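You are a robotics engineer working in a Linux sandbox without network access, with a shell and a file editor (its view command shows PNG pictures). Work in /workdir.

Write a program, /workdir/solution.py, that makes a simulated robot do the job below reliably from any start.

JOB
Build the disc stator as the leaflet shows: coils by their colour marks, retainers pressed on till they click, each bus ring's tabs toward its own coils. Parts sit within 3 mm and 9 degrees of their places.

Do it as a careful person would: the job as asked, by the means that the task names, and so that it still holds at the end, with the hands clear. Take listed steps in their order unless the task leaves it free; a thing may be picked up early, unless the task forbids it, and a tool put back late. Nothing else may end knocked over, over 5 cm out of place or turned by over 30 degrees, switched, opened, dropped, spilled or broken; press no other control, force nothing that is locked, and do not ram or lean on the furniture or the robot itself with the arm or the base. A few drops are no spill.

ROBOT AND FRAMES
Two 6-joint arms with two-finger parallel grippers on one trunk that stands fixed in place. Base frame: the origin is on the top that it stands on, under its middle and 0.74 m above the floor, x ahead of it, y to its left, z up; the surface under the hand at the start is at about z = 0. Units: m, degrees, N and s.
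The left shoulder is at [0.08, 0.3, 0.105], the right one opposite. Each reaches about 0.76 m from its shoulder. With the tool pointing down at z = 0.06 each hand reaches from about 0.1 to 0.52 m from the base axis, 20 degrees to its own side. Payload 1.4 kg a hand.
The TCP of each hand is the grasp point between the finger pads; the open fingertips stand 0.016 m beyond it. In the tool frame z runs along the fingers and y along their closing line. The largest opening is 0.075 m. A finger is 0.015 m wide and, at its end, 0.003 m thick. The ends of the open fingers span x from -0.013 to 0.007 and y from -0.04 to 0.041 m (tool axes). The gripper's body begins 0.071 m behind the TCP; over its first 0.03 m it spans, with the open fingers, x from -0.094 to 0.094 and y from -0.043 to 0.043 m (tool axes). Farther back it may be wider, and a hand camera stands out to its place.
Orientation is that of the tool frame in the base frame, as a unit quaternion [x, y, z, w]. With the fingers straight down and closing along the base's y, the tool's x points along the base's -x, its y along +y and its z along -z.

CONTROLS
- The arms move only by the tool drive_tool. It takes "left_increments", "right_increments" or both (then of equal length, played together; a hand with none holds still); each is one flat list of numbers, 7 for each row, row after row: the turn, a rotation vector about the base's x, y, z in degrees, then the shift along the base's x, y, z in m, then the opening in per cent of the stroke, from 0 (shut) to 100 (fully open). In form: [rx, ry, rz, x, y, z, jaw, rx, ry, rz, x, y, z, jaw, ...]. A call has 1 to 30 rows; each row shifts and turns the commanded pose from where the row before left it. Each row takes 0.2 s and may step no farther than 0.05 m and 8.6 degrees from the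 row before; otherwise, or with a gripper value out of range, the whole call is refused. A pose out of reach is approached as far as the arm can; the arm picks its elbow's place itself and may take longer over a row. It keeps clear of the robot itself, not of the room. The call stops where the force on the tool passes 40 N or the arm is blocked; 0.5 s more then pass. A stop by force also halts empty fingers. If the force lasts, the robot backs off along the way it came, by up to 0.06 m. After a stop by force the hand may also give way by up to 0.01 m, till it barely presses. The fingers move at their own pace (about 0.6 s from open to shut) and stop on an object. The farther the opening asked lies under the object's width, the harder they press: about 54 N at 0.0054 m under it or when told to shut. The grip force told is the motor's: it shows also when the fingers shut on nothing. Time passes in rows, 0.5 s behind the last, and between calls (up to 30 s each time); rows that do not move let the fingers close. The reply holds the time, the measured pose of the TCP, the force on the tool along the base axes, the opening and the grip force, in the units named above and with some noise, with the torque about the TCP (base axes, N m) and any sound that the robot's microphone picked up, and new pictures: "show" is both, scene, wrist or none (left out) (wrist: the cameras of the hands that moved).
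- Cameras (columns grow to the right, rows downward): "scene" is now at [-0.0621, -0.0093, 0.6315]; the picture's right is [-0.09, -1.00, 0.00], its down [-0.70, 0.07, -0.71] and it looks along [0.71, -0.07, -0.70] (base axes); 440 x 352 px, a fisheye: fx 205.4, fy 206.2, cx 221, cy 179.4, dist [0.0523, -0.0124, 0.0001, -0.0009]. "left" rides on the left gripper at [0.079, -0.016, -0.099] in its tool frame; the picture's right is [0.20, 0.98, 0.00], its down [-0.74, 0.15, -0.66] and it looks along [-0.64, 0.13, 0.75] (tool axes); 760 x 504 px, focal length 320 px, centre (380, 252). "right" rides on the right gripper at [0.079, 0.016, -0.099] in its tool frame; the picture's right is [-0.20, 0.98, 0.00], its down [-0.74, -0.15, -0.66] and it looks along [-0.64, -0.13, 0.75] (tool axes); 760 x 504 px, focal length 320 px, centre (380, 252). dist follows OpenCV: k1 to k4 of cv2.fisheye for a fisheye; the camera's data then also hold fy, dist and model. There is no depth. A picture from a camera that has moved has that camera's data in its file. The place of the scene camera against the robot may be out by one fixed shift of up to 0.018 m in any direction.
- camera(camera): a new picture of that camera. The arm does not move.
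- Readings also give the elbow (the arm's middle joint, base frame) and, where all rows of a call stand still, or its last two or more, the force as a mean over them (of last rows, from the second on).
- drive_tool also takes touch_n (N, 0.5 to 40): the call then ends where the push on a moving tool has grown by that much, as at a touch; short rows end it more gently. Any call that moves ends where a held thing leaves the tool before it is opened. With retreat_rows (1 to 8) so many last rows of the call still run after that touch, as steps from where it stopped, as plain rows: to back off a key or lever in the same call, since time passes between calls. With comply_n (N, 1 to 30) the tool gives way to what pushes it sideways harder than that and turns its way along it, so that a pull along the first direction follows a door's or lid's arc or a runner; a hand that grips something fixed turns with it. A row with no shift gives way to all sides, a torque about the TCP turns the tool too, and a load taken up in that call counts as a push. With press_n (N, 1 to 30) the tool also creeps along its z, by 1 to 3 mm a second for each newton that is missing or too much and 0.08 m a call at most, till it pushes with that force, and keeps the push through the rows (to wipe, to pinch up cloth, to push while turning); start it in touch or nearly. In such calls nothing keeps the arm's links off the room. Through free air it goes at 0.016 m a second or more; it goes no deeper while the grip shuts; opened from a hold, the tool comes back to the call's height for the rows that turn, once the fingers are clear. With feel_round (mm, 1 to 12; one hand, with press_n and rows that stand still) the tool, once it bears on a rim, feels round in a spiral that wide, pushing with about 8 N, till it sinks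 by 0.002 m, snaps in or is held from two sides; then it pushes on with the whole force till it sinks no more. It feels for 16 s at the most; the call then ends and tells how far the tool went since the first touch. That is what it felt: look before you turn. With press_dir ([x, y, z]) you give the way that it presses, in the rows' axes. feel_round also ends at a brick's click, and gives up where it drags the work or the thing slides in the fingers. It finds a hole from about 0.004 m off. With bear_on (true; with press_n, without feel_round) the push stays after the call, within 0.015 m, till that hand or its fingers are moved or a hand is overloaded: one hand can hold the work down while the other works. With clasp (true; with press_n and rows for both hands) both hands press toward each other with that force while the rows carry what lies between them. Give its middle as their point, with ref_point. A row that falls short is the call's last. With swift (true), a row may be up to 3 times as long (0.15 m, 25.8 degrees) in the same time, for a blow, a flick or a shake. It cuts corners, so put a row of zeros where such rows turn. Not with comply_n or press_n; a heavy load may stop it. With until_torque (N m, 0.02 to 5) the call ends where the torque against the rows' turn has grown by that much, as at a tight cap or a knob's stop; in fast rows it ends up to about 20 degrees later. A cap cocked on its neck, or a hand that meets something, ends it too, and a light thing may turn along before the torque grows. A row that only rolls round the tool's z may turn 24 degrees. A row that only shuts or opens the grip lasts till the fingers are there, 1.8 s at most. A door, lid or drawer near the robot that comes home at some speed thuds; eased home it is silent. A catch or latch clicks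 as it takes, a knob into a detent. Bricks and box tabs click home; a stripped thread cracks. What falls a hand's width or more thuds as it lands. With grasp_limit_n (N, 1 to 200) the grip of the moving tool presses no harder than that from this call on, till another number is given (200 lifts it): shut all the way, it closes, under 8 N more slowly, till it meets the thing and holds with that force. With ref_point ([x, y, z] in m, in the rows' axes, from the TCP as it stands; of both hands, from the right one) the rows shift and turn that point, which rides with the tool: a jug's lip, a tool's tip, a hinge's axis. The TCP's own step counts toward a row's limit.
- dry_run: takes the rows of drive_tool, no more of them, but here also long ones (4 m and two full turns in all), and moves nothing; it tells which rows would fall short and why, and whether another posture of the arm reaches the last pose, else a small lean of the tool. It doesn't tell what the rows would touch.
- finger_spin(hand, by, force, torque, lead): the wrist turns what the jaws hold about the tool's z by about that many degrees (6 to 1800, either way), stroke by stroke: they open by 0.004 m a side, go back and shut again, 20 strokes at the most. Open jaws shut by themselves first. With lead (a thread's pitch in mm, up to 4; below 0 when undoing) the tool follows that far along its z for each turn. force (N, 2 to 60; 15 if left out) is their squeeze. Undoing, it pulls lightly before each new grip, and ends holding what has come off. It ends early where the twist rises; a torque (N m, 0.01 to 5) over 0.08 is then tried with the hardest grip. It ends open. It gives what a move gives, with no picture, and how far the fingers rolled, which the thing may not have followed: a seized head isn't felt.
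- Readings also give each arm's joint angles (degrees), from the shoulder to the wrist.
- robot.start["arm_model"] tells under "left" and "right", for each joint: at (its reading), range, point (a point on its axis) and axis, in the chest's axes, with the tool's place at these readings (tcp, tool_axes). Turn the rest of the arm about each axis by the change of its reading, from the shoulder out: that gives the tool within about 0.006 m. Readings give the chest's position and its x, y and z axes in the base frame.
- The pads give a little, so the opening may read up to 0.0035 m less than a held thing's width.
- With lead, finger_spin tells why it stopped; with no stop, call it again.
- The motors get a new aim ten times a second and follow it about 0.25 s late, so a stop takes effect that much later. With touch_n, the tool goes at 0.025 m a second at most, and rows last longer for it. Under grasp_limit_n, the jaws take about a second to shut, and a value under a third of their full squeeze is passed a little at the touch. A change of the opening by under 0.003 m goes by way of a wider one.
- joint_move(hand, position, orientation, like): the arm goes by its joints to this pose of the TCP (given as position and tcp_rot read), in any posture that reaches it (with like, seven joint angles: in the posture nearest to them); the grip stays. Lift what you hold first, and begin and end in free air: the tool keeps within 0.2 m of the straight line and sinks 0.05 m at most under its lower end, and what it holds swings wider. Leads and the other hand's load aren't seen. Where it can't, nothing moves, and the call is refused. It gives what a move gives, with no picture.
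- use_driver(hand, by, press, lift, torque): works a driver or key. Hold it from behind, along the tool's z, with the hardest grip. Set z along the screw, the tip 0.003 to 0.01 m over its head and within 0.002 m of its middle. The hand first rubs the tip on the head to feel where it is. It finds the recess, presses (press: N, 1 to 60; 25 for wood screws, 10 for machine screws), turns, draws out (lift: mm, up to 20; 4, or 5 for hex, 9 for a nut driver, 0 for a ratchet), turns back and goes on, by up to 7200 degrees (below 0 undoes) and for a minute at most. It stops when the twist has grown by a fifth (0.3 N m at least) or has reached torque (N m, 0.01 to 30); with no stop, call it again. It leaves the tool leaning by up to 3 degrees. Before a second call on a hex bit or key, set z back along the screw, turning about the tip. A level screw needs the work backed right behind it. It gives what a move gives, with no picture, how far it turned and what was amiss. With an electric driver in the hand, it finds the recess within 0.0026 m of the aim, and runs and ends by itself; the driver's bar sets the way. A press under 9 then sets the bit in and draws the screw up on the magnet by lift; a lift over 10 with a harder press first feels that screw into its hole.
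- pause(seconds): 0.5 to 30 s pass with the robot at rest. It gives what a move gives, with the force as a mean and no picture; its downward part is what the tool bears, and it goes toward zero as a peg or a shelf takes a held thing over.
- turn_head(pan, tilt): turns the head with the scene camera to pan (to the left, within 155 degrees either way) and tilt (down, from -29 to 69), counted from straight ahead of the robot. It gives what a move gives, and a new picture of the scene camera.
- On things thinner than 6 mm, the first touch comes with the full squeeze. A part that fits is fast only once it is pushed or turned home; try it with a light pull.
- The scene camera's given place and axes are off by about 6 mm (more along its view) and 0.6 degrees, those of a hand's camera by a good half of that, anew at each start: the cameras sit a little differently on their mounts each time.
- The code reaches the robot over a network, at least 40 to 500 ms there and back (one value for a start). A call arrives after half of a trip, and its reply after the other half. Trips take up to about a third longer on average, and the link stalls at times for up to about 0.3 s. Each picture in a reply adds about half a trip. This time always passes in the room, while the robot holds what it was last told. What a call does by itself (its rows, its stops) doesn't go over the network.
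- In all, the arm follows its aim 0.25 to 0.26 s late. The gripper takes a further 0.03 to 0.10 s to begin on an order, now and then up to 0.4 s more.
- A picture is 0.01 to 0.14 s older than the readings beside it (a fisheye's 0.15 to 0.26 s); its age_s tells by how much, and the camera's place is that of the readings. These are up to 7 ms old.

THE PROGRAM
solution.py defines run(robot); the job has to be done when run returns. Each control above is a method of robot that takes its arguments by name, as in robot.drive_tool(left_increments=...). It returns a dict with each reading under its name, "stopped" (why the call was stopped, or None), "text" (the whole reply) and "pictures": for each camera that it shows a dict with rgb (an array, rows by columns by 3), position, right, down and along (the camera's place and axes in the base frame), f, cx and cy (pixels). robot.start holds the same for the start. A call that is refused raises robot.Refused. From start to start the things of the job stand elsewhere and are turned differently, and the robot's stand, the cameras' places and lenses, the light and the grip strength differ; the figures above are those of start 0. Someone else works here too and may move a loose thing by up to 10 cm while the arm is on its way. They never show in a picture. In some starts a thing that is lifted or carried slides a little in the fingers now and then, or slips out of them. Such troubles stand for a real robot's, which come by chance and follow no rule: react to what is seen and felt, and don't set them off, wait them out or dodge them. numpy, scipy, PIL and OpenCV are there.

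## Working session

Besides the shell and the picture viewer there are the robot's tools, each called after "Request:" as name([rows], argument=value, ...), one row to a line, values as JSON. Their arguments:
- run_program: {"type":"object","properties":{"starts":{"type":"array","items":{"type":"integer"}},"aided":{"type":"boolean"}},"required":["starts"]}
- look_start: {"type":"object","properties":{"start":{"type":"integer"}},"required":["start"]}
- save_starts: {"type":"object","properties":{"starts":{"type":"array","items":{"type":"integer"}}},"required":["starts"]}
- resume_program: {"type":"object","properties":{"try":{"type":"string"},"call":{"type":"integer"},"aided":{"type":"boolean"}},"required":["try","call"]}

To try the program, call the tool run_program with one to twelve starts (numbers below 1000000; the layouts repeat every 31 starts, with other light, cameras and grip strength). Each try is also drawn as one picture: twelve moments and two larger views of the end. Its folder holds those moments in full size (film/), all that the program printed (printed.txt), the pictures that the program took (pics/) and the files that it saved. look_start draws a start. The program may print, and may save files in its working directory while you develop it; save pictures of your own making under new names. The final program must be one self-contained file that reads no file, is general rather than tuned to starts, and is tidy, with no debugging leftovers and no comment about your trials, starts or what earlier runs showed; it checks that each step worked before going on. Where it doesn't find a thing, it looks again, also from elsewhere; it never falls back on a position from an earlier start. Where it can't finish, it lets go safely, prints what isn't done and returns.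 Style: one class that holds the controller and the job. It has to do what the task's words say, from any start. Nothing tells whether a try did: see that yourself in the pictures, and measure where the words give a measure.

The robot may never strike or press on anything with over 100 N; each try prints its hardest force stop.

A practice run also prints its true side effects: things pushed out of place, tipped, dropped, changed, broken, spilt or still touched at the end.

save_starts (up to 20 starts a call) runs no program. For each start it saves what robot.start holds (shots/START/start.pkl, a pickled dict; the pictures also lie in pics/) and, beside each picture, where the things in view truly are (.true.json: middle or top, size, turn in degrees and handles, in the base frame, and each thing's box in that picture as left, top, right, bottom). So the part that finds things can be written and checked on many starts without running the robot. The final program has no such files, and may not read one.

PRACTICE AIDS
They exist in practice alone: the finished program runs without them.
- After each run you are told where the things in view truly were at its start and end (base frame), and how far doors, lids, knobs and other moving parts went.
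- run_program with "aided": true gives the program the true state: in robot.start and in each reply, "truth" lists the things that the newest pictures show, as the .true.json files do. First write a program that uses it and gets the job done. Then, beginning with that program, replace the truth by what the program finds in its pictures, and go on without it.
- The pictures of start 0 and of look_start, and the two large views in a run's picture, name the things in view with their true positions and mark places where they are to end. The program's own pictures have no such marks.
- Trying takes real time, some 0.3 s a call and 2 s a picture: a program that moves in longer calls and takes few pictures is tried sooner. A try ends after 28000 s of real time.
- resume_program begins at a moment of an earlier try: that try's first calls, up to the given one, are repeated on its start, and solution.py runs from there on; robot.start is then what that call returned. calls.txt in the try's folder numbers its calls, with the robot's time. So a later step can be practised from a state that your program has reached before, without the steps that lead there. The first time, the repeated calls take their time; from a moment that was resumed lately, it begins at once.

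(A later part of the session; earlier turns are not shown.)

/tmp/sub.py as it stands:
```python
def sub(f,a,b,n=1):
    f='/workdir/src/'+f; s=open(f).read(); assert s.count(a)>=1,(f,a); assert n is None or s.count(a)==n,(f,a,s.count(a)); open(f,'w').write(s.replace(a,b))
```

```bash
cd /workdir; grep -v DRY runs/028_start3/dbg.txt | grep -B7 -A5 "Planning afresh for a retainer" | cut -c1-200 | head -120; grep -h "blocked\|out of reach\|pop" runs/028_*/dbg.txt | cut -c1-250
```

```text
  #363 CHECK -0.10 0.98 103 [ 0.18 -0.02 -0.1   0.14  0.47  0.15] clicked
  #363 press home
    #366 {'touch_n': 8} F [0.9, -0.5, 4.2] z 0.0634 w 0.0 stopped in row 8 (left hand): TOUCH
  #369 CHECK -0.29 0.95 100 [ 0.09 -0.08 -0.29  0.25  0.42  0.19] clicked
Fitted a retainer.
#375 t=720.3 choose left retainer [298.5  20.8   4.9  -4.7   1. ] pitch 1 w 0.028 cost 0.9 cpu 2.6
    #377 notice cpu 0.2 +retainer[296.1  21.4   8.3  -4.8 179.2]
Planning afresh for a retainer: it is no longer as it lay.
#384 t=738.3 choose right retainer [ 357.9 -120.8    6.6   -0.4    0.9] pitch 11 w 0.028 cost 3.5 cpu 2.8
    #386 notice cpu 0.3 +retainer[290.7  18.6   2.3  -4.8   1. ]
  #386 refind [ 350.  -118.1    1.4    0.6    0.6] tool [ 356.4 -124.2   62.1  -90.9  168.2] cpu 0.3
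Planning afresh for a retainer: there is no room for the fingers.
#395 t=762.6 choose left retainer [290.7  18.6   2.3  -4.8   1. ] pitch 1 w 0.028 cost 0.9 cpu 2.7
    #397 notice cpu 1.0 +retainer[296.1  20.6   7.6  -4.3 178.2] +retainer[212.4 -11.2   3.3  -0.5   1.6]
Planning afresh for a retainer: it is no longer as it lay.
#401 t=779.1 choose left retainer [212.4 -11.2   3.3  -0.5   1.6] pitch 1 w 0.028 cost 0.9 cpu 1.5
    #403 notice cpu 0.2 +retainer[216.1  -7.9   9.1  -0.  179.1]
Planning afresh for a retainer: it is no longer as it lay.
#410 t=794.1 choose right retainer [ 350.  -118.1    1.4    0.6    0.6] pitch 12 w 0.028 cost 3.5 cpu 2.0
  #412 refind [ 352.3 -122.5    2.     0.6    1.2] tool [ 347.5 -117.1   63.2  120.5  168.2] cpu 0.9
  #415 refind [ 351.4 -121.7    1.4    0.4    1.3] tool [ 352.6 -120.    17.7  120.7  166.7] cpu 0.8
  #418 held [-0.39 -0.03 -0.13  0.04 -0.07 -0.03] 0.94 80 w 0.0263 
#418 insert right seat [-25.6  44.3  40.2  -0.    0. ] held [ -0.1   0.7  16.5 120.1 167.8]
--
  #462 CHECK 0.78 0.97 89 [-0.11 -0.34  0.78 -0.   -0.57  0.09] clicked
  #462 press home
    #465 {'touch_n': 8} F [-0.7, 1.4, -0.4] z 0.0635 w 0.0 stopped in row 8 (left hand): TOUCH
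  #468 CHECK 0.22 0.97 91 [-0.16 -0.51  0.22 -0.14 -0.45  0.09] clicked
Fitted a retainer.
#472 t=915.9 choose left retainer [212.3  -7.    5.8  -0.2   1.5] pitch 1 w 0.028 cost 0.9 cpu 1.5
    #474 notice cpu 0.1 +retainer[215.5  -8.1   9.3  -0.3 178.7]
Planning afresh for a retainer: it is no longer as it lay.
#479 t=930.8 choose right retainer [215.5  -8.1   9.3  -0.3 178.7] pitch 42 w 0.028 cost 67.3 cpu 1.7
  #481 refind [215.7  -5.9   6.1   0.2 179.3] tool [ 207.2  -15.    56.4 -150.   137.2] cpu 0.2
  #484 refind [215.2  -5.5   7.4   0.7 179.7] tool [ 207.6  -10.8   19.2 -150.5  136.2] cpu 1.1
  #487 held [-0.02  0.36 -0.64  0.55  0.63  0.01] 0.87 69 w 0.0265 
#487 set down
  spot [ 230.   -80.    16.4 -120.3   94. ] -> [ 230.   -80.    13.9 -127.2   90. ] pitch -43 cost 32.4 cpu 7.7
  #498 held [-0.14  0.19  0.03 -0.21  0.01 -0.02] 0.92 72 w 0.0265 
  #500 {'touch_n': 4} F [-0.1, -1.0, 0.0] z 0.0223 w 0.0265 stopped in row 14 (right hand): TOUCH
#510 t=990.4 choose left retainer [ 232.9  -80.9    9.4 -128.6   89.6] pitch 43 w 0.028 cost 40.3 cpu 0.4
    #512 notice cpu 2.3 -retainer[ 232.9  -80.9    9.4 -128.6   89.6]
Planning afresh for a retainer: it is no longer as it lay.
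#512 look [ 232.9  -80.9   13.9 -127.9   90. ] 0 retainer
  #516 notice cpu 1.5 +retainer[ 238.4  -79.2   14.1 -128.9   89.8]
#519 t=1009.2 choose right retainer [ 238.4  -79.2   14.1 -128.9   89.8] pitch -38 w 0.028 cost 40.2 cpu 0.3
  #521 refind [ 233.6  -81.4   10.7 -128.6   90.8] tool [247.4 -84.5  67.8 141.1 142.4] cpu 1.2
  #524 refind [ 233.5  -80.6   10.5 -128.    89.6] tool [242.2 -88.2  24.6 141.1 141.1] cpu 0.2
--
#650 t=1304.6 choose left retainer [ 228.6  -55.5   10.7 -124.6   90.2] pitch 43 w 0.028 cost 40.3 cpu 0.3
  #652 refind [ 237.3  -54.4   16.6 -122.    90.4] tool [220.1 -50.2  67.9 144.8 137. ] cpu 1.1
  #655 refind [ 236.6  -55.2   16.9 -123.8   90.4] tool [227.2 -48.5  29.5 147.9 136.4] cpu 0.1
  #658 held [-0.48  0.53 -0.17 -0.31  0.52  0.02] 0.81 62 w 0.0268 
#658 set down
  spot [290.  460.    9.3   4.7  15. ] -> [290.  460.    5.9   3.9   0. ] pitch -32 cost 1.0 cpu 0.4
  #661 held [  0.45  -0.91   4.89 -27.26  -6.6   -3.19] 0.90 78 w 0.0268 
Planning afresh for a retainer: it has shifted in the fingers.
#661 set down
  spot [290.  460.    9.3 -84.7  15. ] -> [290.  460.    5.9 -85.7   0. ] pitch -6 cost 1.2 cpu 0.5
  #664 held [-0.7   1.92 -0.4  25.47  9.75 -3.03] 0.89 74 w 0.0268 
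Planning afresh for a retainer: it has shifted in the fingers.
#664 set down
  spot [290.  460.    9.3  -0.6  15. ] -> [290.  460.    5.9  -1.5   0. ] pitch -32 cost 0.9 cpu 0.5
  #667 held [ 0.01 -0.02  0.   -0.13 -0.17 -0.14] 0.93 76 w 0.0268 
  #669 {'touch_n': 4} F [-0.1, -0.4, -0.7] z 0.0213 w 0.0268 stopped in row 11 (left hand): TOUCH
#673 look [318.  126.5  -7.1  90.1   0.5] 80 None
  #430 {} F [-1.2, 1.1, 0.6] z 0.0507 w 0.0338 heard: pop
#147 {} F [0.6, 0.7, -1.2] z 0.0724 w 0.0327 left hand out of reach, approached as far as the arm can: row 3 (row 3: joint 4 at its end (1 is at the shoulder); short by 0.004 m and 0.0 degrees)
  #346 {} F [0.1, 0.2, 0.1] z 0.0704 w 0.0703 left hand out of reach, approached as far as the arm can: row 2 (row 2: the arm would meet the robot's body; short by 0.004 m and 0.0 degrees)
  #347 {'touch_n': 10} F [0.8, -0.5, -0.1] z 0.0661 w 0.0703 left hand out of reach, approached as far as the arm can: row 2 (row 2: the arm would meet the robot's body; short by 0.004 m and 0.0 degrees)
  #349 {'touch_n': 12} F [-0.4, -0.2, -0.4] z 0.0661 w 0.0703 left hand out of reach, approached as far as the arm can: row 3 (row 3: the arm would meet the robot's body; short by 0.003 m and 0.0 degrees)
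  #351 {'touch_n': 12} F [0.0, 1.1, 1.6] z 0.0661 w 0.0703 left hand out of reach, approached as far as the arm can: row 9 (row 9: the arm would meet the robot's body; short by 0.004 m and 0.0 degrees)
  #353 {'touch_n': 12} F [0.3, 1.0, 1.0] z 0.066 w 0.0703 left hand out of reach, approached as far as the arm can: row 6 (row 6: the arm would meet the robot's body; short by 0.003 m and 0.0 degrees)
  #355 {'touch_n': 12} F [0.0, 0.6, 0.2] z 0.066 w 0.0703 left hand out of reach, approached as far as the arm can: row 5 (row 5: the arm would meet the robot's body; short by 0.003 m and 0.0 degrees)
```

```bash
cd /workdir; ls; ls src; wc -l src/*.py; cat src/build.sh; ls runs | tail -5; ls /tmp/sub.py
```

```text
dev
pics
runs
shots
solution.py
src
src_v1
src_v2
src_v3
src_v4
src_v5
start0
view
a_geometry.py
b_vision.py
build.sh
c_arm.py
core.py
d_job.py
debug.py
exp_a.py
exp_b.py
exp_c.py
exp_d.py
exp_e.py
exp_f.py
exp_g.py
   329 src/a_geometry.py
   276 src/b_vision.py
   208 src/c_arm.py
  1494 src/core.py
   681 src/d_job.py
    84 src/debug.py
     6 src/exp_a.py
    26 src/exp_b.py
    44 src/exp_c.py
    60 src/exp_d.py
    29 src/exp_e.py
    34 src/exp_f.py
    20 src/exp_g.py
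  3291 total
#!/bin/bash
cd /workdir/src
cat a_geometry.py b_vision.py c_arm.py d_job.py > core.py
if [ "$1" = final ]; then cp core.py ../solution.py; else cat core.py debug.py $1 > ../solution.py; fi
python3 -c "import ast;ast.parse(open('/workdir/solution.py').read())"
028_start23
028_start26
028_start3
028_start5
028_start7
/tmp/sub.py
```

```bash
cd /workdir/src; cat a_geometry.py b_vision.py
```

```text
"""Builds the disc stator in the leaflet's order: six coils, six retainers, three bus rings.

Everything is located by fitting the edges of its shape to a hand-camera picture. The cameras are
calibrated on the fingers and the arms on the yoke, and each part is lined up with its seat in a
picture that shows both. Poses are 4x4 matrices in metres; shapes are drawn in millimetres.
"""
from contextlib import suppress
from functools import cache
from itertools import cycle, product
from types import SimpleNamespace as Record

import cv2
import numpy as np
from scipy.optimize import least_squares
from scipy.spatial import ConvexHull
from scipy.spatial.transform import Rotation

MM = 1e-3
RED, YELLOW, BLUE, WHITE, COPPER, DARK, TABLE, PLAIN = range(8)
COLOURS = ('red', 'yellow', 'blue')
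UP = np.array([0., 0, 1])


# ---------------------------------------------------------------- poses

def frame(turn=None, place=(0, 0, 0)):
    pose = np.eye(4)
    if turn is not None:
        pose[:3, :3] = turn
    pose[:3, 3] = place
    return pose


def inverse(pose):
    return frame(pose[:3, :3].T, -pose[:3, :3].T @ pose[:3, 3])


def apply(pose, points):
    return points @ pose[:3, :3].T + pose[:3, 3]


def spin(vector):
    return cv2.Rodrigues(np.array(vector, float))[0]


def nudge(step):
    """The pose of a shift and a rotation vector."""
    return frame(spin(step[3:]), step[:3])


def offset(first, second):
    """The shift and rotation vector that lead from one pose to another, in the first one's axes."""
    change = inverse(first) @ second
    return np.r_[change[:3, 3], Rotation.from_matrix(change[:3, :3]).as_rotvec()]


def flat(x=0, y=0, z=0, yaw=0):
    return frame(spin([0, 0, np.radians(yaw)]), (x, y, z))


def aligning(start, end):
    """The least turn that takes one unit vector to another."""
    axis = np.cross(start, end) + (1e-9, 0, 0)
    return frame(spin(axis / np.linalg.norm(axis) * np.arccos(np.clip(np.dot(start, end), -1, 1))))


def raised(pose, height):
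    return flat(z=height) @ pose


def bearing(vector):
    return np.degrees(np.arctan2(vector[1], vector[0]))


def levelled(pose):
    return flat(*pose[:2, 3], yaw=bearing(pose[:2, 0]))


def apart(first, second):
    return np.linalg.norm(first[:2, 3] - second[:2, 3])


def distance(first, second):
    return np.linalg.norm(first[:3, 3] - second[:3, 3])


def alike(first, second, shift, degrees):
    """Whether two poses differ by less than that along and about each axis."""
    return (np.abs(offset(first, second)) < np.repeat([shift, np.radians(degrees)], 3)).all()


def pointing(heading, pitch=0, lean=0):
    """A tool with its fingers down, its camera looking along the heading."""
    turn = Rotation.from_euler('ZYX', [heading, -pitch, lean], degrees=True).as_matrix()
    return frame(turn @ np.diag([-1, 1, -1]))


def grid(step, *spans):
    """Shifts along x, y and z, up to the given spans either way."""
    axes = [np.arange(-(span // step), span // step + 1) * step for span in spans]
    return np.stack(np.meshgrid(*axes), -1).reshape(-1, 3)


# ---------------------------------------------------------------- shapes

def arc(radius, start, end, count):
    angles = np.radians(np.linspace(start, end, count))
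    return np.c_[np.cos(angles), np.sin(angles)] * radius


def polygon(radius, sides):
    return arc(radius, 0, 360, sides + 1)[:-1]


def trapezoid(inner, outer, short, long):
    return np.array([[inner, -short], [outer, -long], [outer, long], [inner, short]])


def rounded(corners, width, count):
    """The outline that keeps the given distance from a convex polygon."""
    sides = np.roll(corners, -1, axis=0) - corners
    outward = [bearing(side) - 90 for side in sides]
    return np.vstack([corner + arc(width, start, start + (end - start) % 360, count)
                      for corner, start, end in zip(corners, np.roll(outward, 1), outward)])


def lifted(outline, *heights):
    return np.vstack([np.c_[outline, np.full(len(outline), height)] for height in heights]) * MM


def solid(*corners):
    """A convex body, as its bounding planes."""
    return np.unique(ConvexHull(np.vstack(corners)).equations.round(6), axis=0)


def prism(outline, bottom, top):
    return solid(lifted(outline, bottom, top))


def edges(corners, counts, shade, plane=UP, closed=True, sharp=1, trim=0.12, side=0, face=0):
    """Samples of an outline. Each row holds a point, the directions along and out of the outline, two
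    directions that must face the camera for it to show, the shade inside, and how far that shade ends
    there. Side is 1 for the near and -1 for the far side; face is 1 or -1 for above or below the plane."""
    ends = np.roll(corners, -1, axis=0)[:len(corners) - (not closed)]
    rows = []
    for start, end, count in zip(corners, ends, np.broadcast_to(counts, len(ends))):
        along = (end - start) / np.linalg.norm(end - start)
        out = np.cross(along, plane) / np.linalg.norm(np.cross(along, plane))
        ways = np.r_[along, out - side * face * (sharp > 0) * UP, side * out, face * UP]
        for share in np.linspace(trim, 1 - trim, count) if count > 1 else [0.5] * count:
            rows.append(np.r_[start + share * (end - start), ways, shade, sharp])
    return np.array(rows)


def flanks(outline, heights, shade, sharp=1):
    """Samples of the lines along which an upright wall turns out of sight."""
    normals = (np.roll(outline, -1, axis=0) - outline)[:, ::-1] * (1, -1)
    normals = lifted(normals / np.linalg.norm(normals, axis=1, keepdims=True), 0) / MM
    return np.array([np.r_[corner * MM, height * MM, UP, (before + after) / 2, sign * before, -sign * after, shade, sharp]
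                     for corner, before, after in zip(outline, np.roll(normals, 1, axis=0), normals)
                     for height, sign in product(heights, (1, -1))])


def moved(pose, rows):
    ways = rows[:, 3:15].reshape(-1, 4, 3) @ pose[:3, :3].T
    return np.c_[apply(pose, rows[:, :3]), ways.reshape(-1, 12), rows[:, 15:]]


def joined(things):
    """One shape made of several, given as shapes and poses."""
    return Record(edges=np.vstack([moved(pose, shape.edges) for shape, pose in things]),
                  bodies=[planes @ inverse(pose) for shape, pose in things for planes in shape.bodies],
                  patches=[apply(pose, patch) for shape, pose in things for patch in shape.patches])


PIN_RADIUS, DISC_TOP, TOOTH_TOP, PIN_TOP, HUB_TOP, POST_TOP = 51.15, 10, 34.27, 41, 37, 67.2
COIL_SEAT = 12.1
YOKE_RADIUS = 0.09
FLIP = frame(np.diag([1., -1, -1]))


def yoke_shape():
    """Tooth k lies at 60 k degrees, beside a mark of colour k modulo 3."""
    mark = lifted(np.vstack([arc(87.3, -17.97, 17.97, 17), arc(73.36, 17.97, -17.97, 15)]), DISC_TOP)
    top, foot = lifted(trapezoid(44.25, 58.12, 10.2, 18.83), TOOTH_TOP), trapezoid(42.7, 59.5, 11.2, 20.5)
    tip = lifted(polygon(8.77, 6), POST_TOP)
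    core = Record(edges=edges(tip, 4, PLAIN, sharp=0, trim=0.2), patches=[tip],
                  bodies=[prism(polygon(90, 24), 0, DISC_TOP - 1), prism(polygon(15.3, 12), DISC_TOP, HUB_TOP),
                          solid(lifted(polygon(11.6, 6), HUB_TOP, 60), tip)])
    tooth = [solid(lifted(foot, DISC_TOP, 29), top), prism(polygon(3.3, 8) + (PIN_RADIUS, 0), TOOTH_TOP, PIN_TOP)]
    sectors = [Record(edges=np.vstack([edges(mark, [1] * 16 + [6] + [1] * 14 + [6], k % 3, trim=0.18),
                                       edges(top, [5, 10, 5, 6], PLAIN, sharp=0)]), bodies=tooth, patches=[mark])
               for k in range(6)]
    return joined([(core, flat())] + [(sector, flat(yaw=60 * k)) for k, sector in enumerate(sectors)])


def leaflet_shape():
    """The board that leans back from its foot along the y axis."""
    face = np.array([[55, 210, 80], [0, 210, 0], [0, -210, 0], [55, -210, 80]]) * MM
    back = lifted(trapezoid(0, 193, 210, 210), 0), lifted(trapezoid(180, 193, 210, 210), 265)
    rows = edges(face, [6, 30, 6], WHITE, plane=(-80, 0, 55), closed=False, trim=0.04)
    return Record(edges=rows, bodies=[solid(*back)], patches=[])


def finger_sections(width, side):
    """The four corners of one finger at each of its bends, from the tip up, in the tool's frame."""
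    levels = [(16.03, 2.83, -5.91), (-10.95, 7.57, -27.15), (-46, 22.18, -58), (-70, 25, -80)]
    corners = np.array([[(6, thick, z), (6, 0, z), (far, 0, z), (far, thick, z)] for z, thick, far in levels])
    return (corners * MM + (0, width / 2, 0)) * (1, side, 1)


def finger_shape(width):
    rows, pieces = [], []
    for side in (-1, 1):
        sections = finger_sections(width, side)
        outer = edges(sections[:3, 0], [14, 20], DARK, (1, 0, 0), closed=False, trim=0.1)
        inner = edges(np.array([sections[0, 1], sections[0, 2], sections[1, 2]]), [4, 20], DARK, (0, 1, 0),
                      closed=False, trim=0.18)
        outer[:, 6:9], inner[:, 6:9] = (0, side, 0), (0, -side, 0)
        rows += [outer, inner]
        pieces += [np.vstack(sections[:2]), np.vstack(sections[1:])]
    bodies = [solid(piece) for piece in pieces] + [prism(trapezoid(-94, 10, 65, 65), -150, -65)]
    return Record(edges=np.vstack(rows), bodies=bodies, patches=pieces)


@cache
def finger_points(width):
    """Points over the fingers, for checks of clearance."""
    points = []
    for sections in (finger_sections(width, side) for side in (-1, 1)):
        for low, high, count in zip(sections, sections[1:], (8, 5, 3)):
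            slices = np.linspace(low, high, count)
            points += [np.linspace(slices[:, a], slices[:, b], 6).reshape(-1, 3) for a, b in ((0, 3), (1, 2))]
    return np.vstack(points)


HAND_POINTS = np.array(list(product((-108, -45, 10), (-65, -30, 0, 30, 65), (-71, -160)))
                       + [(x, y, z) for x, z in ((62, -115), (96, -85), (112, -103)) for y in (-42, 0, 42)]) * MM


def grips(axis, width, depth, centre=(0, 0, 0), cost=0):
    """The two ways to close on a part along an axis, with the fingertips so deep under the centre."""
    return [Record(axis=sign * np.array(axis, float), width=width * MM, depth=depth * MM, centre=np.array(centre) * MM,
                   cost=cost) for sign in (1, -1)]


def rest(up, turns, slack):
    """A way to lie on the table: what points up, how many turns it takes to get the part upright, and
    from how many degrees short of it the part tips into it."""
    return Record(up=np.array(up) / np.linalg.norm(up), turns=turns, slack=slack)


def part_shape(name, shade, rows, pieces, signs, **facts):
    """A part, drawn about its middle. The first piece is its bulk; the signs are the points at which a
    picture tells its top from its bottom."""
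    corners, bodies = np.vstack(pieces), [solid(piece) for piece in pieces]
    signs = np.array([np.r_[point, UP, [0] * 11] for point in signs])
    return Record(name=name, shade=shade, edges=np.vstack(rows), bodies=bodies, corners=corners, patches=[corners],
                  signs=Record(edges=signs.reshape(-1, 17), bodies=bodies[:1]), half=-corners[:, 2].min(),
                  radius=np.linalg.norm(corners, axis=1).max(), **facts)


def coil_shape(colour):
    """The long side lies toward +x; the leads stand on the short side."""
    window = trapezoid(-8.55, 8.55, 11.3, 21.05)
    rim, counts = rounded(window, 7.97, 4), [0, 0, 0, 9, 1, 1, 1, 18, 1, 1, 1, 9, 0, 0, 0, 10]
    rows = np.vstack([edges(lifted(rim, 11.6), counts, colour, trim=0.05, side=-1, face=1),
                      edges(lifted(rim, 9.9), counts, colour, trim=0.05, side=1, face=1),
                      edges(lifted(rim, -11.6), counts, colour, trim=0.05, side=1, face=1, sharp=0),
                      edges(lifted(window[::-1], 11.6), [7, 14, 7, 8], colour, sharp=0, face=1),
                      flanks(rounded(window, 6.95, 7), (1, 3, 5, 7), COPPER)])
    leads = [lifted(polygon(2.6, 4) + (-14.5, y), 11.6, 19.4) for y in (-10.9, 10.9)]
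    ways = grips((1, 0, 0), 33, 0.6) + grips((0, 1, 0), 58, 2, (8.55, 0, 0), 6)
    ways += grips(UP, 23.2, 4, (5, 19, 0), 6) + grips(UP, 23.2, 4, (5, -19, 0), 6)
    rests = [rest(UP, 0, 28), rest((-1, 0, 0), 1, 16), rest((1, 0, 0), 1, 10), rest((-0.235, 0, -0.972), 2, 0),
             rest((0.495, 0.869, 0), 2, 0), rest((0.495, -0.869, 0), 2, 0)]
    return part_shape(f'{COLOURS[colour]} coil', colour, [rows, moved(FLIP, rows)], [lifted(rim, -11.6, 11.6)] + leads,
                      lifted([(-14.5, -10.9), (-14.5, 10.9)], 14, 15.5, 17),
                      grips=ways, rests=rests, entry=TOOTH_TOP * MM, repeat=360)


def retainer_shape():
    """The hole for the pin is in its underside."""
    rim = polygon(13.82, 72)
    rows = np.vstack([edges(lifted(rim, 5.82), 1, WHITE, sharp=0.65, side=-1, face=1),
                      edges(lifted(rim, -5.82), 1, WHITE, sharp=0.65, side=1, face=1),
                      edges(lifted(polygon(13.9, 48), 5.2), 1, WHITE, sharp=0, side=1, face=1),
                      flanks(polygon(14, 24), (1, 2.5, 4), WHITE, 0.65)])
    around = lifted(polygon(1, 12), 0) / MM
    rests = [rest(UP, 0, 30)] + [rest(up, 1, 4) for up in around] + [rest(-UP, 2, 0)]
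    return part_shape('retainer', WHITE, [rows, moved(FLIP, rows)], [lifted(polygon(13.9, 24), -5.9, 5.9)],
                      lifted([(0, 0), *polygon(7, 8)], -6),
                      grips=[way for axis in around[:6] for way in grips(axis, 28, 1.9)], rests=rests, entry=PIN_TOP * MM, repeat=15)


def ring_shape(colour):
    """The tabs lie along x, at two corners of the hexagonal hole. Both faces are alike."""
    rim, tab = polygon(22, 60), trapezoid(23, 32.9, 5.92, 5.92)
    rows = np.vstack([edges(lifted(rim, 3.95), 1, colour, side=-1, face=1),
                      edges(lifted(rim, 3.95), 1, colour, side=1, face=1, sharp=0),
                      edges(lifted(rim, -3.95), 1, colour, side=1, face=1),
                      edges(lifted(polygon(11.87, 6)[::-1], 3.95), 6, colour, sharp=0, trim=0.15, face=1)]
                     + [edges(lifted(end * tab, 0.22), 5, COPPER, closed=False, trim=0.2, face=1) for end in (1, -1)])
    ways = [way for x, y in arc(1, 36, 144, 5) for way in grips((x, y, 0), 44, 1.95, cost=12 * x * x)]
    return part_shape(f'{COLOURS[colour]} bus ring', colour, [rows, moved(FLIP, rows)],
                      [lifted(polygon(22, 24), -3.95, 3.95), lifted(np.vstack([tab, -tab]), -0.5, 0.5)], [],
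                      grips=ways, rests=[rest(UP, 0, 30)], entry=POST_TOP * MM, repeat=180)


def standing(shape, pose):
    """The pose moved straight up or down till the part touches the table."""
    return raised(pose, -apply(pose, shape.corners)[:, 2].min())


def rest_of(shape, pose):
    """The way of lying on the table that a pose is close to, or None."""
    return next((rest for rest in shape.rests if pose[2, :3] @ rest.up > np.cos(np.radians(9))), None)


def settled(shape, pose):
    """A pose that is close to lying on the table, put exactly on it."""
    return standing(shape, pose @ aligning(rest_of(shape, pose).up, pose[2, :3]))


YOKE, LEAFLET, RETAINER = yoke_shape(), leaflet_shape(), retainer_shape()
< truncated lines 326-344 >
... / np.maximum(red - blue, 1)
    light, warmth = green / float(table[1]), np.log(red / blue * float(table[2] / table[0]))
    ivory = np.maximum(ramp(light, 1.5, 2), ramp(warmth, 0.06, 0.16) * ramp(light, 0.35, 0.55))
    return [ramp(1 - np.maximum(green, blue) / red, 0.2, 0.6) * ramp(hue, 0.3, 0.15),
            ramp(1 - blue / np.minimum(red, green * 1.2), 0.25, 0.6) * ramp(hue, 0.45, 0.65),
            ramp(1 - red / blue, 0.4, 0.68),
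            ivory * ramp(1 - low / top, 0.4, 0.28),
            ramp(1 - blue / red, 0.15, 0.4) * ramp(hue, 0.1, 0.22) * ramp(hue, 0.65, 0.5),
            ramp(top / float(table.max()), 0.85, 0.45),
            ramp(np.abs(warmth), 0.13, 0.08) * ramp(light, 1.7, 1.4) * ramp(light, 0.3, 0.45),
            np.ones_like(red)]


def given_pose(picture):
    axes = np.c_[picture['right'], picture['down'], picture['along']]
    return frame(Rotation.from_matrix(axes).as_matrix(), picture['position'])


def make_view(picture, pose, table=None):
    """A picture with its camera's lens and pose."""
    rgb = picture['rgb'].astype(np.float32)
    view = Record(rgb=rgb, pose=pose, size=np.array(rgb.shape[1::-1]), dist=picture.get('dist'),
                  focal=np.array([picture['f'], picture.get('fy', picture['f'])]),
                  centre=np.array([picture['cx'], picture['cy']]) - 0.5)
    if table is None:
        pixels, shown = image_of(view, grid(0.01, 0.2, 0.45, 0) + (0.25, 0, 0))
        colours = sample(rgb, pixels[None, shown])[0] + 2
        bluest = np.argsort(colours[:, 0] / colours[:, 2])[len(colours) // 10:len(colours) // 2]
        table = np.median(colours[bluest], axis=0)
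    view.table, view.shades = table, shades(rgb, table)
    return view


def project(view, points):
    """The pixels of points in the camera's frame."""
    slopes = points[..., :2] / np.maximum(points[..., 2:], 1e-3)
    if view.dist is not None:
        radius = np.linalg.norm(slopes, axis=-1, keepdims=True) + 1e-9
        angle = np.arctan(radius)
        slopes = slopes * angle / radius * np.polyval([*view.dist[::-1], 1], angle ** 2)
    return slopes * view.focal + view.centre


def image_of(view, points):
    """The pixels of points in the base frame, and which of them lie in the picture."""
    local = apply(inverse(view.pose), points)
    pixels = project(view, local)
    return pixels, (local[:, 2] > 0.02) & (pixels > 4).all(1) & (pixels < view.size - 5).all(1)


def ground(view, pixel, height):
    """Where a pixel's ray meets a level plane."""
    slopes = (pixel - view.centre) / view.focal
    if view.dist is not None:
        slopes = cv2.fisheye.undistortPoints(slopes[None, None], np.eye(3), np.array(view.dist, float))[0, 0]
    ray = view.pose[:3, :3] @ np.r_[slopes, 1]
    return view.pose[:3, 3] + ray * (height - view.pose[2, 3]) / min(ray[2], -1e-3)


def sample(image, pixels):
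    pixels = pixels.astype(np.float32)
    return cv2.remap(image, pixels[..., 0], pixels[..., 1], cv2.INTER_LINEAR, borderMode=cv2.BORDER_REPLICATE)


def hidden(view, points, things, margin):
    """Which points lie behind any of the things, given as shape and pose and grown by the margin."""
    covered = np.zeros(len(points), bool)
    for shape, pose in things:
        local, eye = apply(inverse(pose), points), apply(inverse(pose), view.pose[:3, 3])
        for planes in shape.bodies:
            here, there = (place @ planes[:, :3].T + planes[:, 3] - margin for place in (local, eye))
            near = np.flatnonzero(~covered & ~((here > 0) & (there > 0)).any(1))
            here = here[near]
            share = here / np.where(np.abs(here - there) < 1e-9, 1e-9, here - there)
            covered[near] = np.where(here > 0, share, 0).max(1) < np.where(there > 0, share, 1).min(1)
    return covered


def facing(view, shape, pose):
    """The edge samples that lie on the side of their shape where they show."""
    rays = apply(inverse(pose), view.pose[:3, 3]) - shape.edges[:, :3]
    return shape.edges[((shape.edges[:, 9:15].reshape(-1, 2, 3) * rays[:, None]).sum(2) >= 0).all(1)]


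def visible(view, shape, pose, others):
    """The edge samples that the picture should show."""
    rows = facing(view, shape, pose)
    rows = rows[image_of(view, apply(pose, rows[:, :3]))[1]]
    for things, ahead, margin in ((others, 3, 1), ([(shape, pose)], 0, -0.3), ([(shape, pose)], 12, 0.8)):
        rays = view.pose[:3, 3] - apply(pose, rows[:, :3])
        points = view.pose[:3, 3] - rays * (1 - ahead * MM / np.linalg.norm(rays, axis=1, keepdims=True))
        rows = rows[~hidden(view, points, things, margin * MM)]
    return rows


def directions(view, rows):
    """The pixels of edge samples in the camera's frame, with the directions along and out of their outline."""
    pixels = project(view, rows[:, :3])
    along, out = (project(view, rows[:, :3] + 1e-4 * way) - pixels for way in (rows[:, 3:6], rows[:, 6:9]))
    along /= np.linalg.norm(along, axis=1, keepdims=True) + 1e-12
    normals = along[:, ::-1] * (1, -1)
    return pixels, along, normals * np.where((normals * out).sum(1, keepdims=True) < 0, -1, 1)


def find_edges(view, rows, reach):
    """Seeks each edge sample (in the camera's frame) across its outline, up to so many pixels away.
    Gives the pixels, the outline's normals and which samples were found."""
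    pixels, along, normals = directions(view, rows)
    steps = np.arange(-reach - 2.5, reach + 2.6, 0.5)
    lines = pixels[:, None] + steps[:, None] * normals[:, None]
    rgb = sum(sample(view.rgb, lines + side * along[:, None]) for side in (-0.8, 0, 0.8)) / 3
    like = np.zeros(lines.shape[:2])
    for shade in np.unique(rows[:, 15]).astype(int):
        like[rows[:, 15] == shade] = sample(view.shades[shade], lines[rows[:, 15] == shade])
    slope = np.linalg.norm(rgb[:, 2:] - rgb[:, :-2], axis=2)
    before, here, after = slope[:, 2:-4], slope[:, 3:-3], slope[:, 4:-2]
    belongs = like[:, :-8] - rows[:, 16:] * like[:, 8:]
    peak = (here >= before) & (here > after) & (belongs > 0.3) & (here > 4)
    score = peak * np.sqrt(here) * belongs * np.exp(-0.5 * (steps[4:-4] / reach) ** 2)
    best = np.arange(len(rows)), score.argmax(1)
    bend = np.minimum(before[best] - 2 * here[best] + after[best], -1e-6)
    shift = steps[4:-4][best[1]] + 0.25 * (before[best] - after[best]) / bend
    return pixels + shift[:, None] * normals, normals, score[best] > 0


def fit(view, shape, pose, others, spread, reaches=(8, 5, 3, 2, 2)):
    """Fits a shape's edges to the picture, from a pose that may be off by the spread (mm and degrees,
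    in the base's axes). Gives the pose, its information matrix and how many of the visible samples agree."""
    first, back, axes = pose, inverse(view.pose), np.kron(np.eye(2), pose[:3, :3])
    prior = axes.T @ np.diag(np.r_[np.multiply(spread[:3], MM), np.radians(spread[3:])] ** -2) @ axes
    for reach in reaches:
        rows = visible(view, shape, pose, others)
        rows = rows[(rows[:, 16] > 0) | (reach <= 3)]
        if len(rows) < 8:
            return Record(pose=first, information=np.zeros((6, 6)), count=0, share=0)
        pixels, normals, found = find_edges(view, moved(back @ pose, rows), reach)
        points, pixels, normals = rows[found, :3], pixels[found], normals[found]
        scale = max(0.35, reach / 5)
        for _ in range(4):
            local = apply(back @ pose, points)
            errors = ((project(view, local) - pixels) * normals).sum(1)
            slopes = np.c_[normals, -(normals * local[:, :2]).sum(1) / local[:, 2]] * view.focal[0] / local[:, 2:]
            slopes = slopes @ (back @ pose)[:3, :3]
            jacobian = np.c_[slopes, np.cross(points, slopes)]
            weighted = jacobian.T / (1 + (errors / scale) ** 2) / (3 * scale) ** 2
            information = weighted @ jacobian
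            pose = pose @ nudge(-np.linalg.solve(information + prior, weighted @ errors + prior @ offset(first, pose)))
    count = int((np.abs(errors) < reach / 2).sum())
    return Record(pose=pose, information=information, count=count, share=count / len(rows))


def search(view, shape, poses, shifts, depth, others=None):
    """Moves each pose by the shift at which the shape's outline best divides its shades from their
    surroundings, judged so deep on either side. Gives the scores and poses, the best first."""
    back, ranked = inverse(view.pose), []
    steps = (shifts @ back[:3, :3].T)[:, None]
    for pose in poses:
        rows = facing(view, shape, pose) if others is None else visible(view, shape, pose, others)
        rows = moved(back @ pose, rows[rows[:, 16] > 0])
        rows = rows[np.linspace(0, len(rows) - 1, min(len(rows), 48)).astype(int)]
        aside = np.c_[directions(view, rows)[2], np.zeros(len(rows))] * depth
        score = np.zeros(len(shifts))
        for shade, side in product(np.unique(rows[:, 15]).astype(int), (1, -1)):
            points = (rows[:, :3] - side * aside)[rows[:, 15] == shade]
            score += side * sample(view.shades[shade], project(view, points + steps)).sum(1)
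        ranked.append((score.max() / 48, frame(place=shifts[score.argmax()]) @ pose))
    return sorted(ranked, key=lambda entry: -entry[0])


def lead_score(view, rows):
    """How clearly the signs of a coil lie on thin upright things."""
    pixels, _, normals = directions(view, rows)
    radius = 2.2 * MM * view.focal[0] / rows[:, 2]
    lines = [pixels[:, None] + (np.arange(-1.5, 1.6, 0.5) + side * radius[:, None])[..., None] * normals[:, None]
             for side in (-1, 0, 1)]
    left, middle, right = (np.log(sample(view.rgb, line) + 20) for line in lines)
    contrast = np.minimum(*(np.linalg.norm(middle - side, axis=2) for side in (left, right))).max(1)
    return np.clip(contrast / 0.075 - 2, -1, 1).mean()


def hole_score(view, rows):
    """How clearly the first sign of a retainer is darker than all those around it. A face seen nearly
    edge on may not show its hole."""
    points = rows[:, :3] + apply(aligning(UP, rows[0, 3:6]), grid(0.8 * MM, 1.7 * MM, 1.7 * MM, 0))[:, None]
    light = np.log(sample(view.rgb, project(view, points)).mean(2) + 20)
    squareness = rows[0, :3] @ rows[0, 3:6] / np.linalg.norm(rows[0, :3])
    return np.clip((light[:, 1:] - light[:, :1]).min(1).max() / 0.12 - 1, -ramp(squareness, 0.2, 0.35), 1)


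def sign_score(view, shape, pose, others):
    """From -1 if the picture lacks the features that tell a part's top from its bottom, to 1 if it shows them."""
    rows = moved(inverse(view.pose) @ pose, visible(view, shape.signs, pose, others))
    shown = len(rows) / max(1, len(shape.signs.edges))
    if shape is RETAINER:
        return hole_score(view, rows) if shown == 1 else 0
    return shown * lead_score(view, rows) if shown else 0


def right_way_up(view, shape, pose, others):
    """The pose, or the one with top and bottom exchanged, as the outline is the same for both."""
    scores = [sign_score(view, shape, option, others) + 0.8 * bool(rest_of(shape, option)) + 0.05 * option[2, 2]
              for option in (pose, pose @ FLIP)]
    return pose if scores[0] + 0.08 > scores[1] else pose @ FLIP


def blobs(view, shade, known, anywhere=False):
    """The pixels of patches of one shade that have about the size of a part and aren't known things, the
    largest first. Unless sought anywhere, they must have table around them."""
    mask = (view.shades[shade] > 0.5).astype(np.uint8)
    for patch in (apply(pose, patch) for shape, pose in known for patch in shape.patches):
        pixels, shown = image_of(view, patch)
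        if shown.any():
            hull = cv2.convexHull(np.clip(pixels, -3000, 3000).round().astype(np.int32))
            cv2.polylines(cv2.fillConvexPoly(mask, hull, 0), [hull], True, 0, 5)
    if shade == WHITE:
        whole = mask = mask & (view.rgb[..., 1] > 1.5 * view.table[1])
    else:
        mask = cv2.morphologyEx(mask, cv2.MORPH_OPEN, np.ones((2, 2)))
        whole = mask | cv2.dilate(mask, np.ones((view.size[0] // 12,) * 2)) & (view.shades[COPPER] > 0.5)
    count, labels, stats, centres = cv2.connectedComponentsWithStats(cv2.morphologyEx(whole, cv2.MORPH_CLOSE, np.ones((3, 3))))
    areas, leaflet = np.bincount(labels[mask > 0], minlength=count), [thing for thing in known if thing[0] is LEAFLET]
    for label in sorted(range(1, count), key=lambda label: -areas[label]):
        place, area = ground(view, centres[label], 0.012), areas[label]
        size = area * (np.linalg.norm(place - view.pose[:3, 3]) / view.focal[0] / MM) ** 2
        likely = 80 < size < 7000 if shade != WHITE else 120 < size < 3000 and area > 0.2 * stats[label, 2:4].max() ** 2
        if likely and area >= 6 and place[0] > 0 and not hidden(view, place[None], leaflet, 0 if anywhere else 0.01):
            around = image_of(view, place + lifted(polygon(42, 24), 0))[0]
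            if anywhere or sample(view.shades[TABLE], around[None]).mean() > 0.3:
                yield centres[label]


def guesses(view, shape, pixel, anywhere):
    """Ever wider sets of poses for a part seen at a pixel: upright, lying on the table, lying on anything.
    A stretched arm sags, so that the table may seem higher."""
    for rests in (shape.rests[:1], shape.rests[1:]):
        poses = [standing(shape, flat(yaw=yaw) @ aligning(rest.up, UP))
                 for rest in rests for yaw in range(0, shape.repeat if rest.turns == 0 else 360, 15)]
        yield [frame(pose[:3, :3], ground(view, pixel, pose[2, 3] + sag))
               for pose in poses for sag in (0, 0.011)], (10, 10, 6, 2, 2, 15)
    if anywhere:
        turns = [flat(yaw=yaw) @ nudge([0, 0, 0, 0, np.radians(tilt), 0]) @ flat(yaw=roll - yaw)
                 for tilt in range(0, 91, 18) for yaw in np.arange(0, 360, 18 / max(np.sin(np.radians(tilt)), 0.05))
                 for roll in range(0, shape.repeat, 18)]
        yield [frame(place=ground(view, pixel, height)) @ turn
               for height in (0.02, 0.045) for turn in turns], (15, 15, 15, 15, 15, 15)


def identify(view, shapes, pixel, others, anywhere=False):
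    """Which of the shapes the picture shows about that pixel, with its fit."""
    best, ray = Record(shape=None, share=SURE), ground(view, pixel, 0) - view.pose[:3, 3]
    shifts = apply(aligning(UP, ray / np.linalg.norm(ray)), grid(2.5 * MM, 18 * MM, 18 * MM, 0))
    for stage in zip(*(guesses(view, shape, pixel, anywhere) for shape in shapes)):
        for shape, (poses, spread) in zip(shapes, stage):
            ranked = search(view, shape, poses, shifts, 1.2 * MM)
            for score, pose in ranked[:2 + int(len(poses) ** 0.5 / 2)]:
                if score > 0.2:
                    found = fit(view, shape, pose, others, spread, (8, 5, 4, 3, 2, 2))
                    if found.share > best.share and found.count >= 48:
                        best = Record(shape=shape, pose=found.pose, share=found.share)
        if best.share > 0.88:
            break
    return best
```

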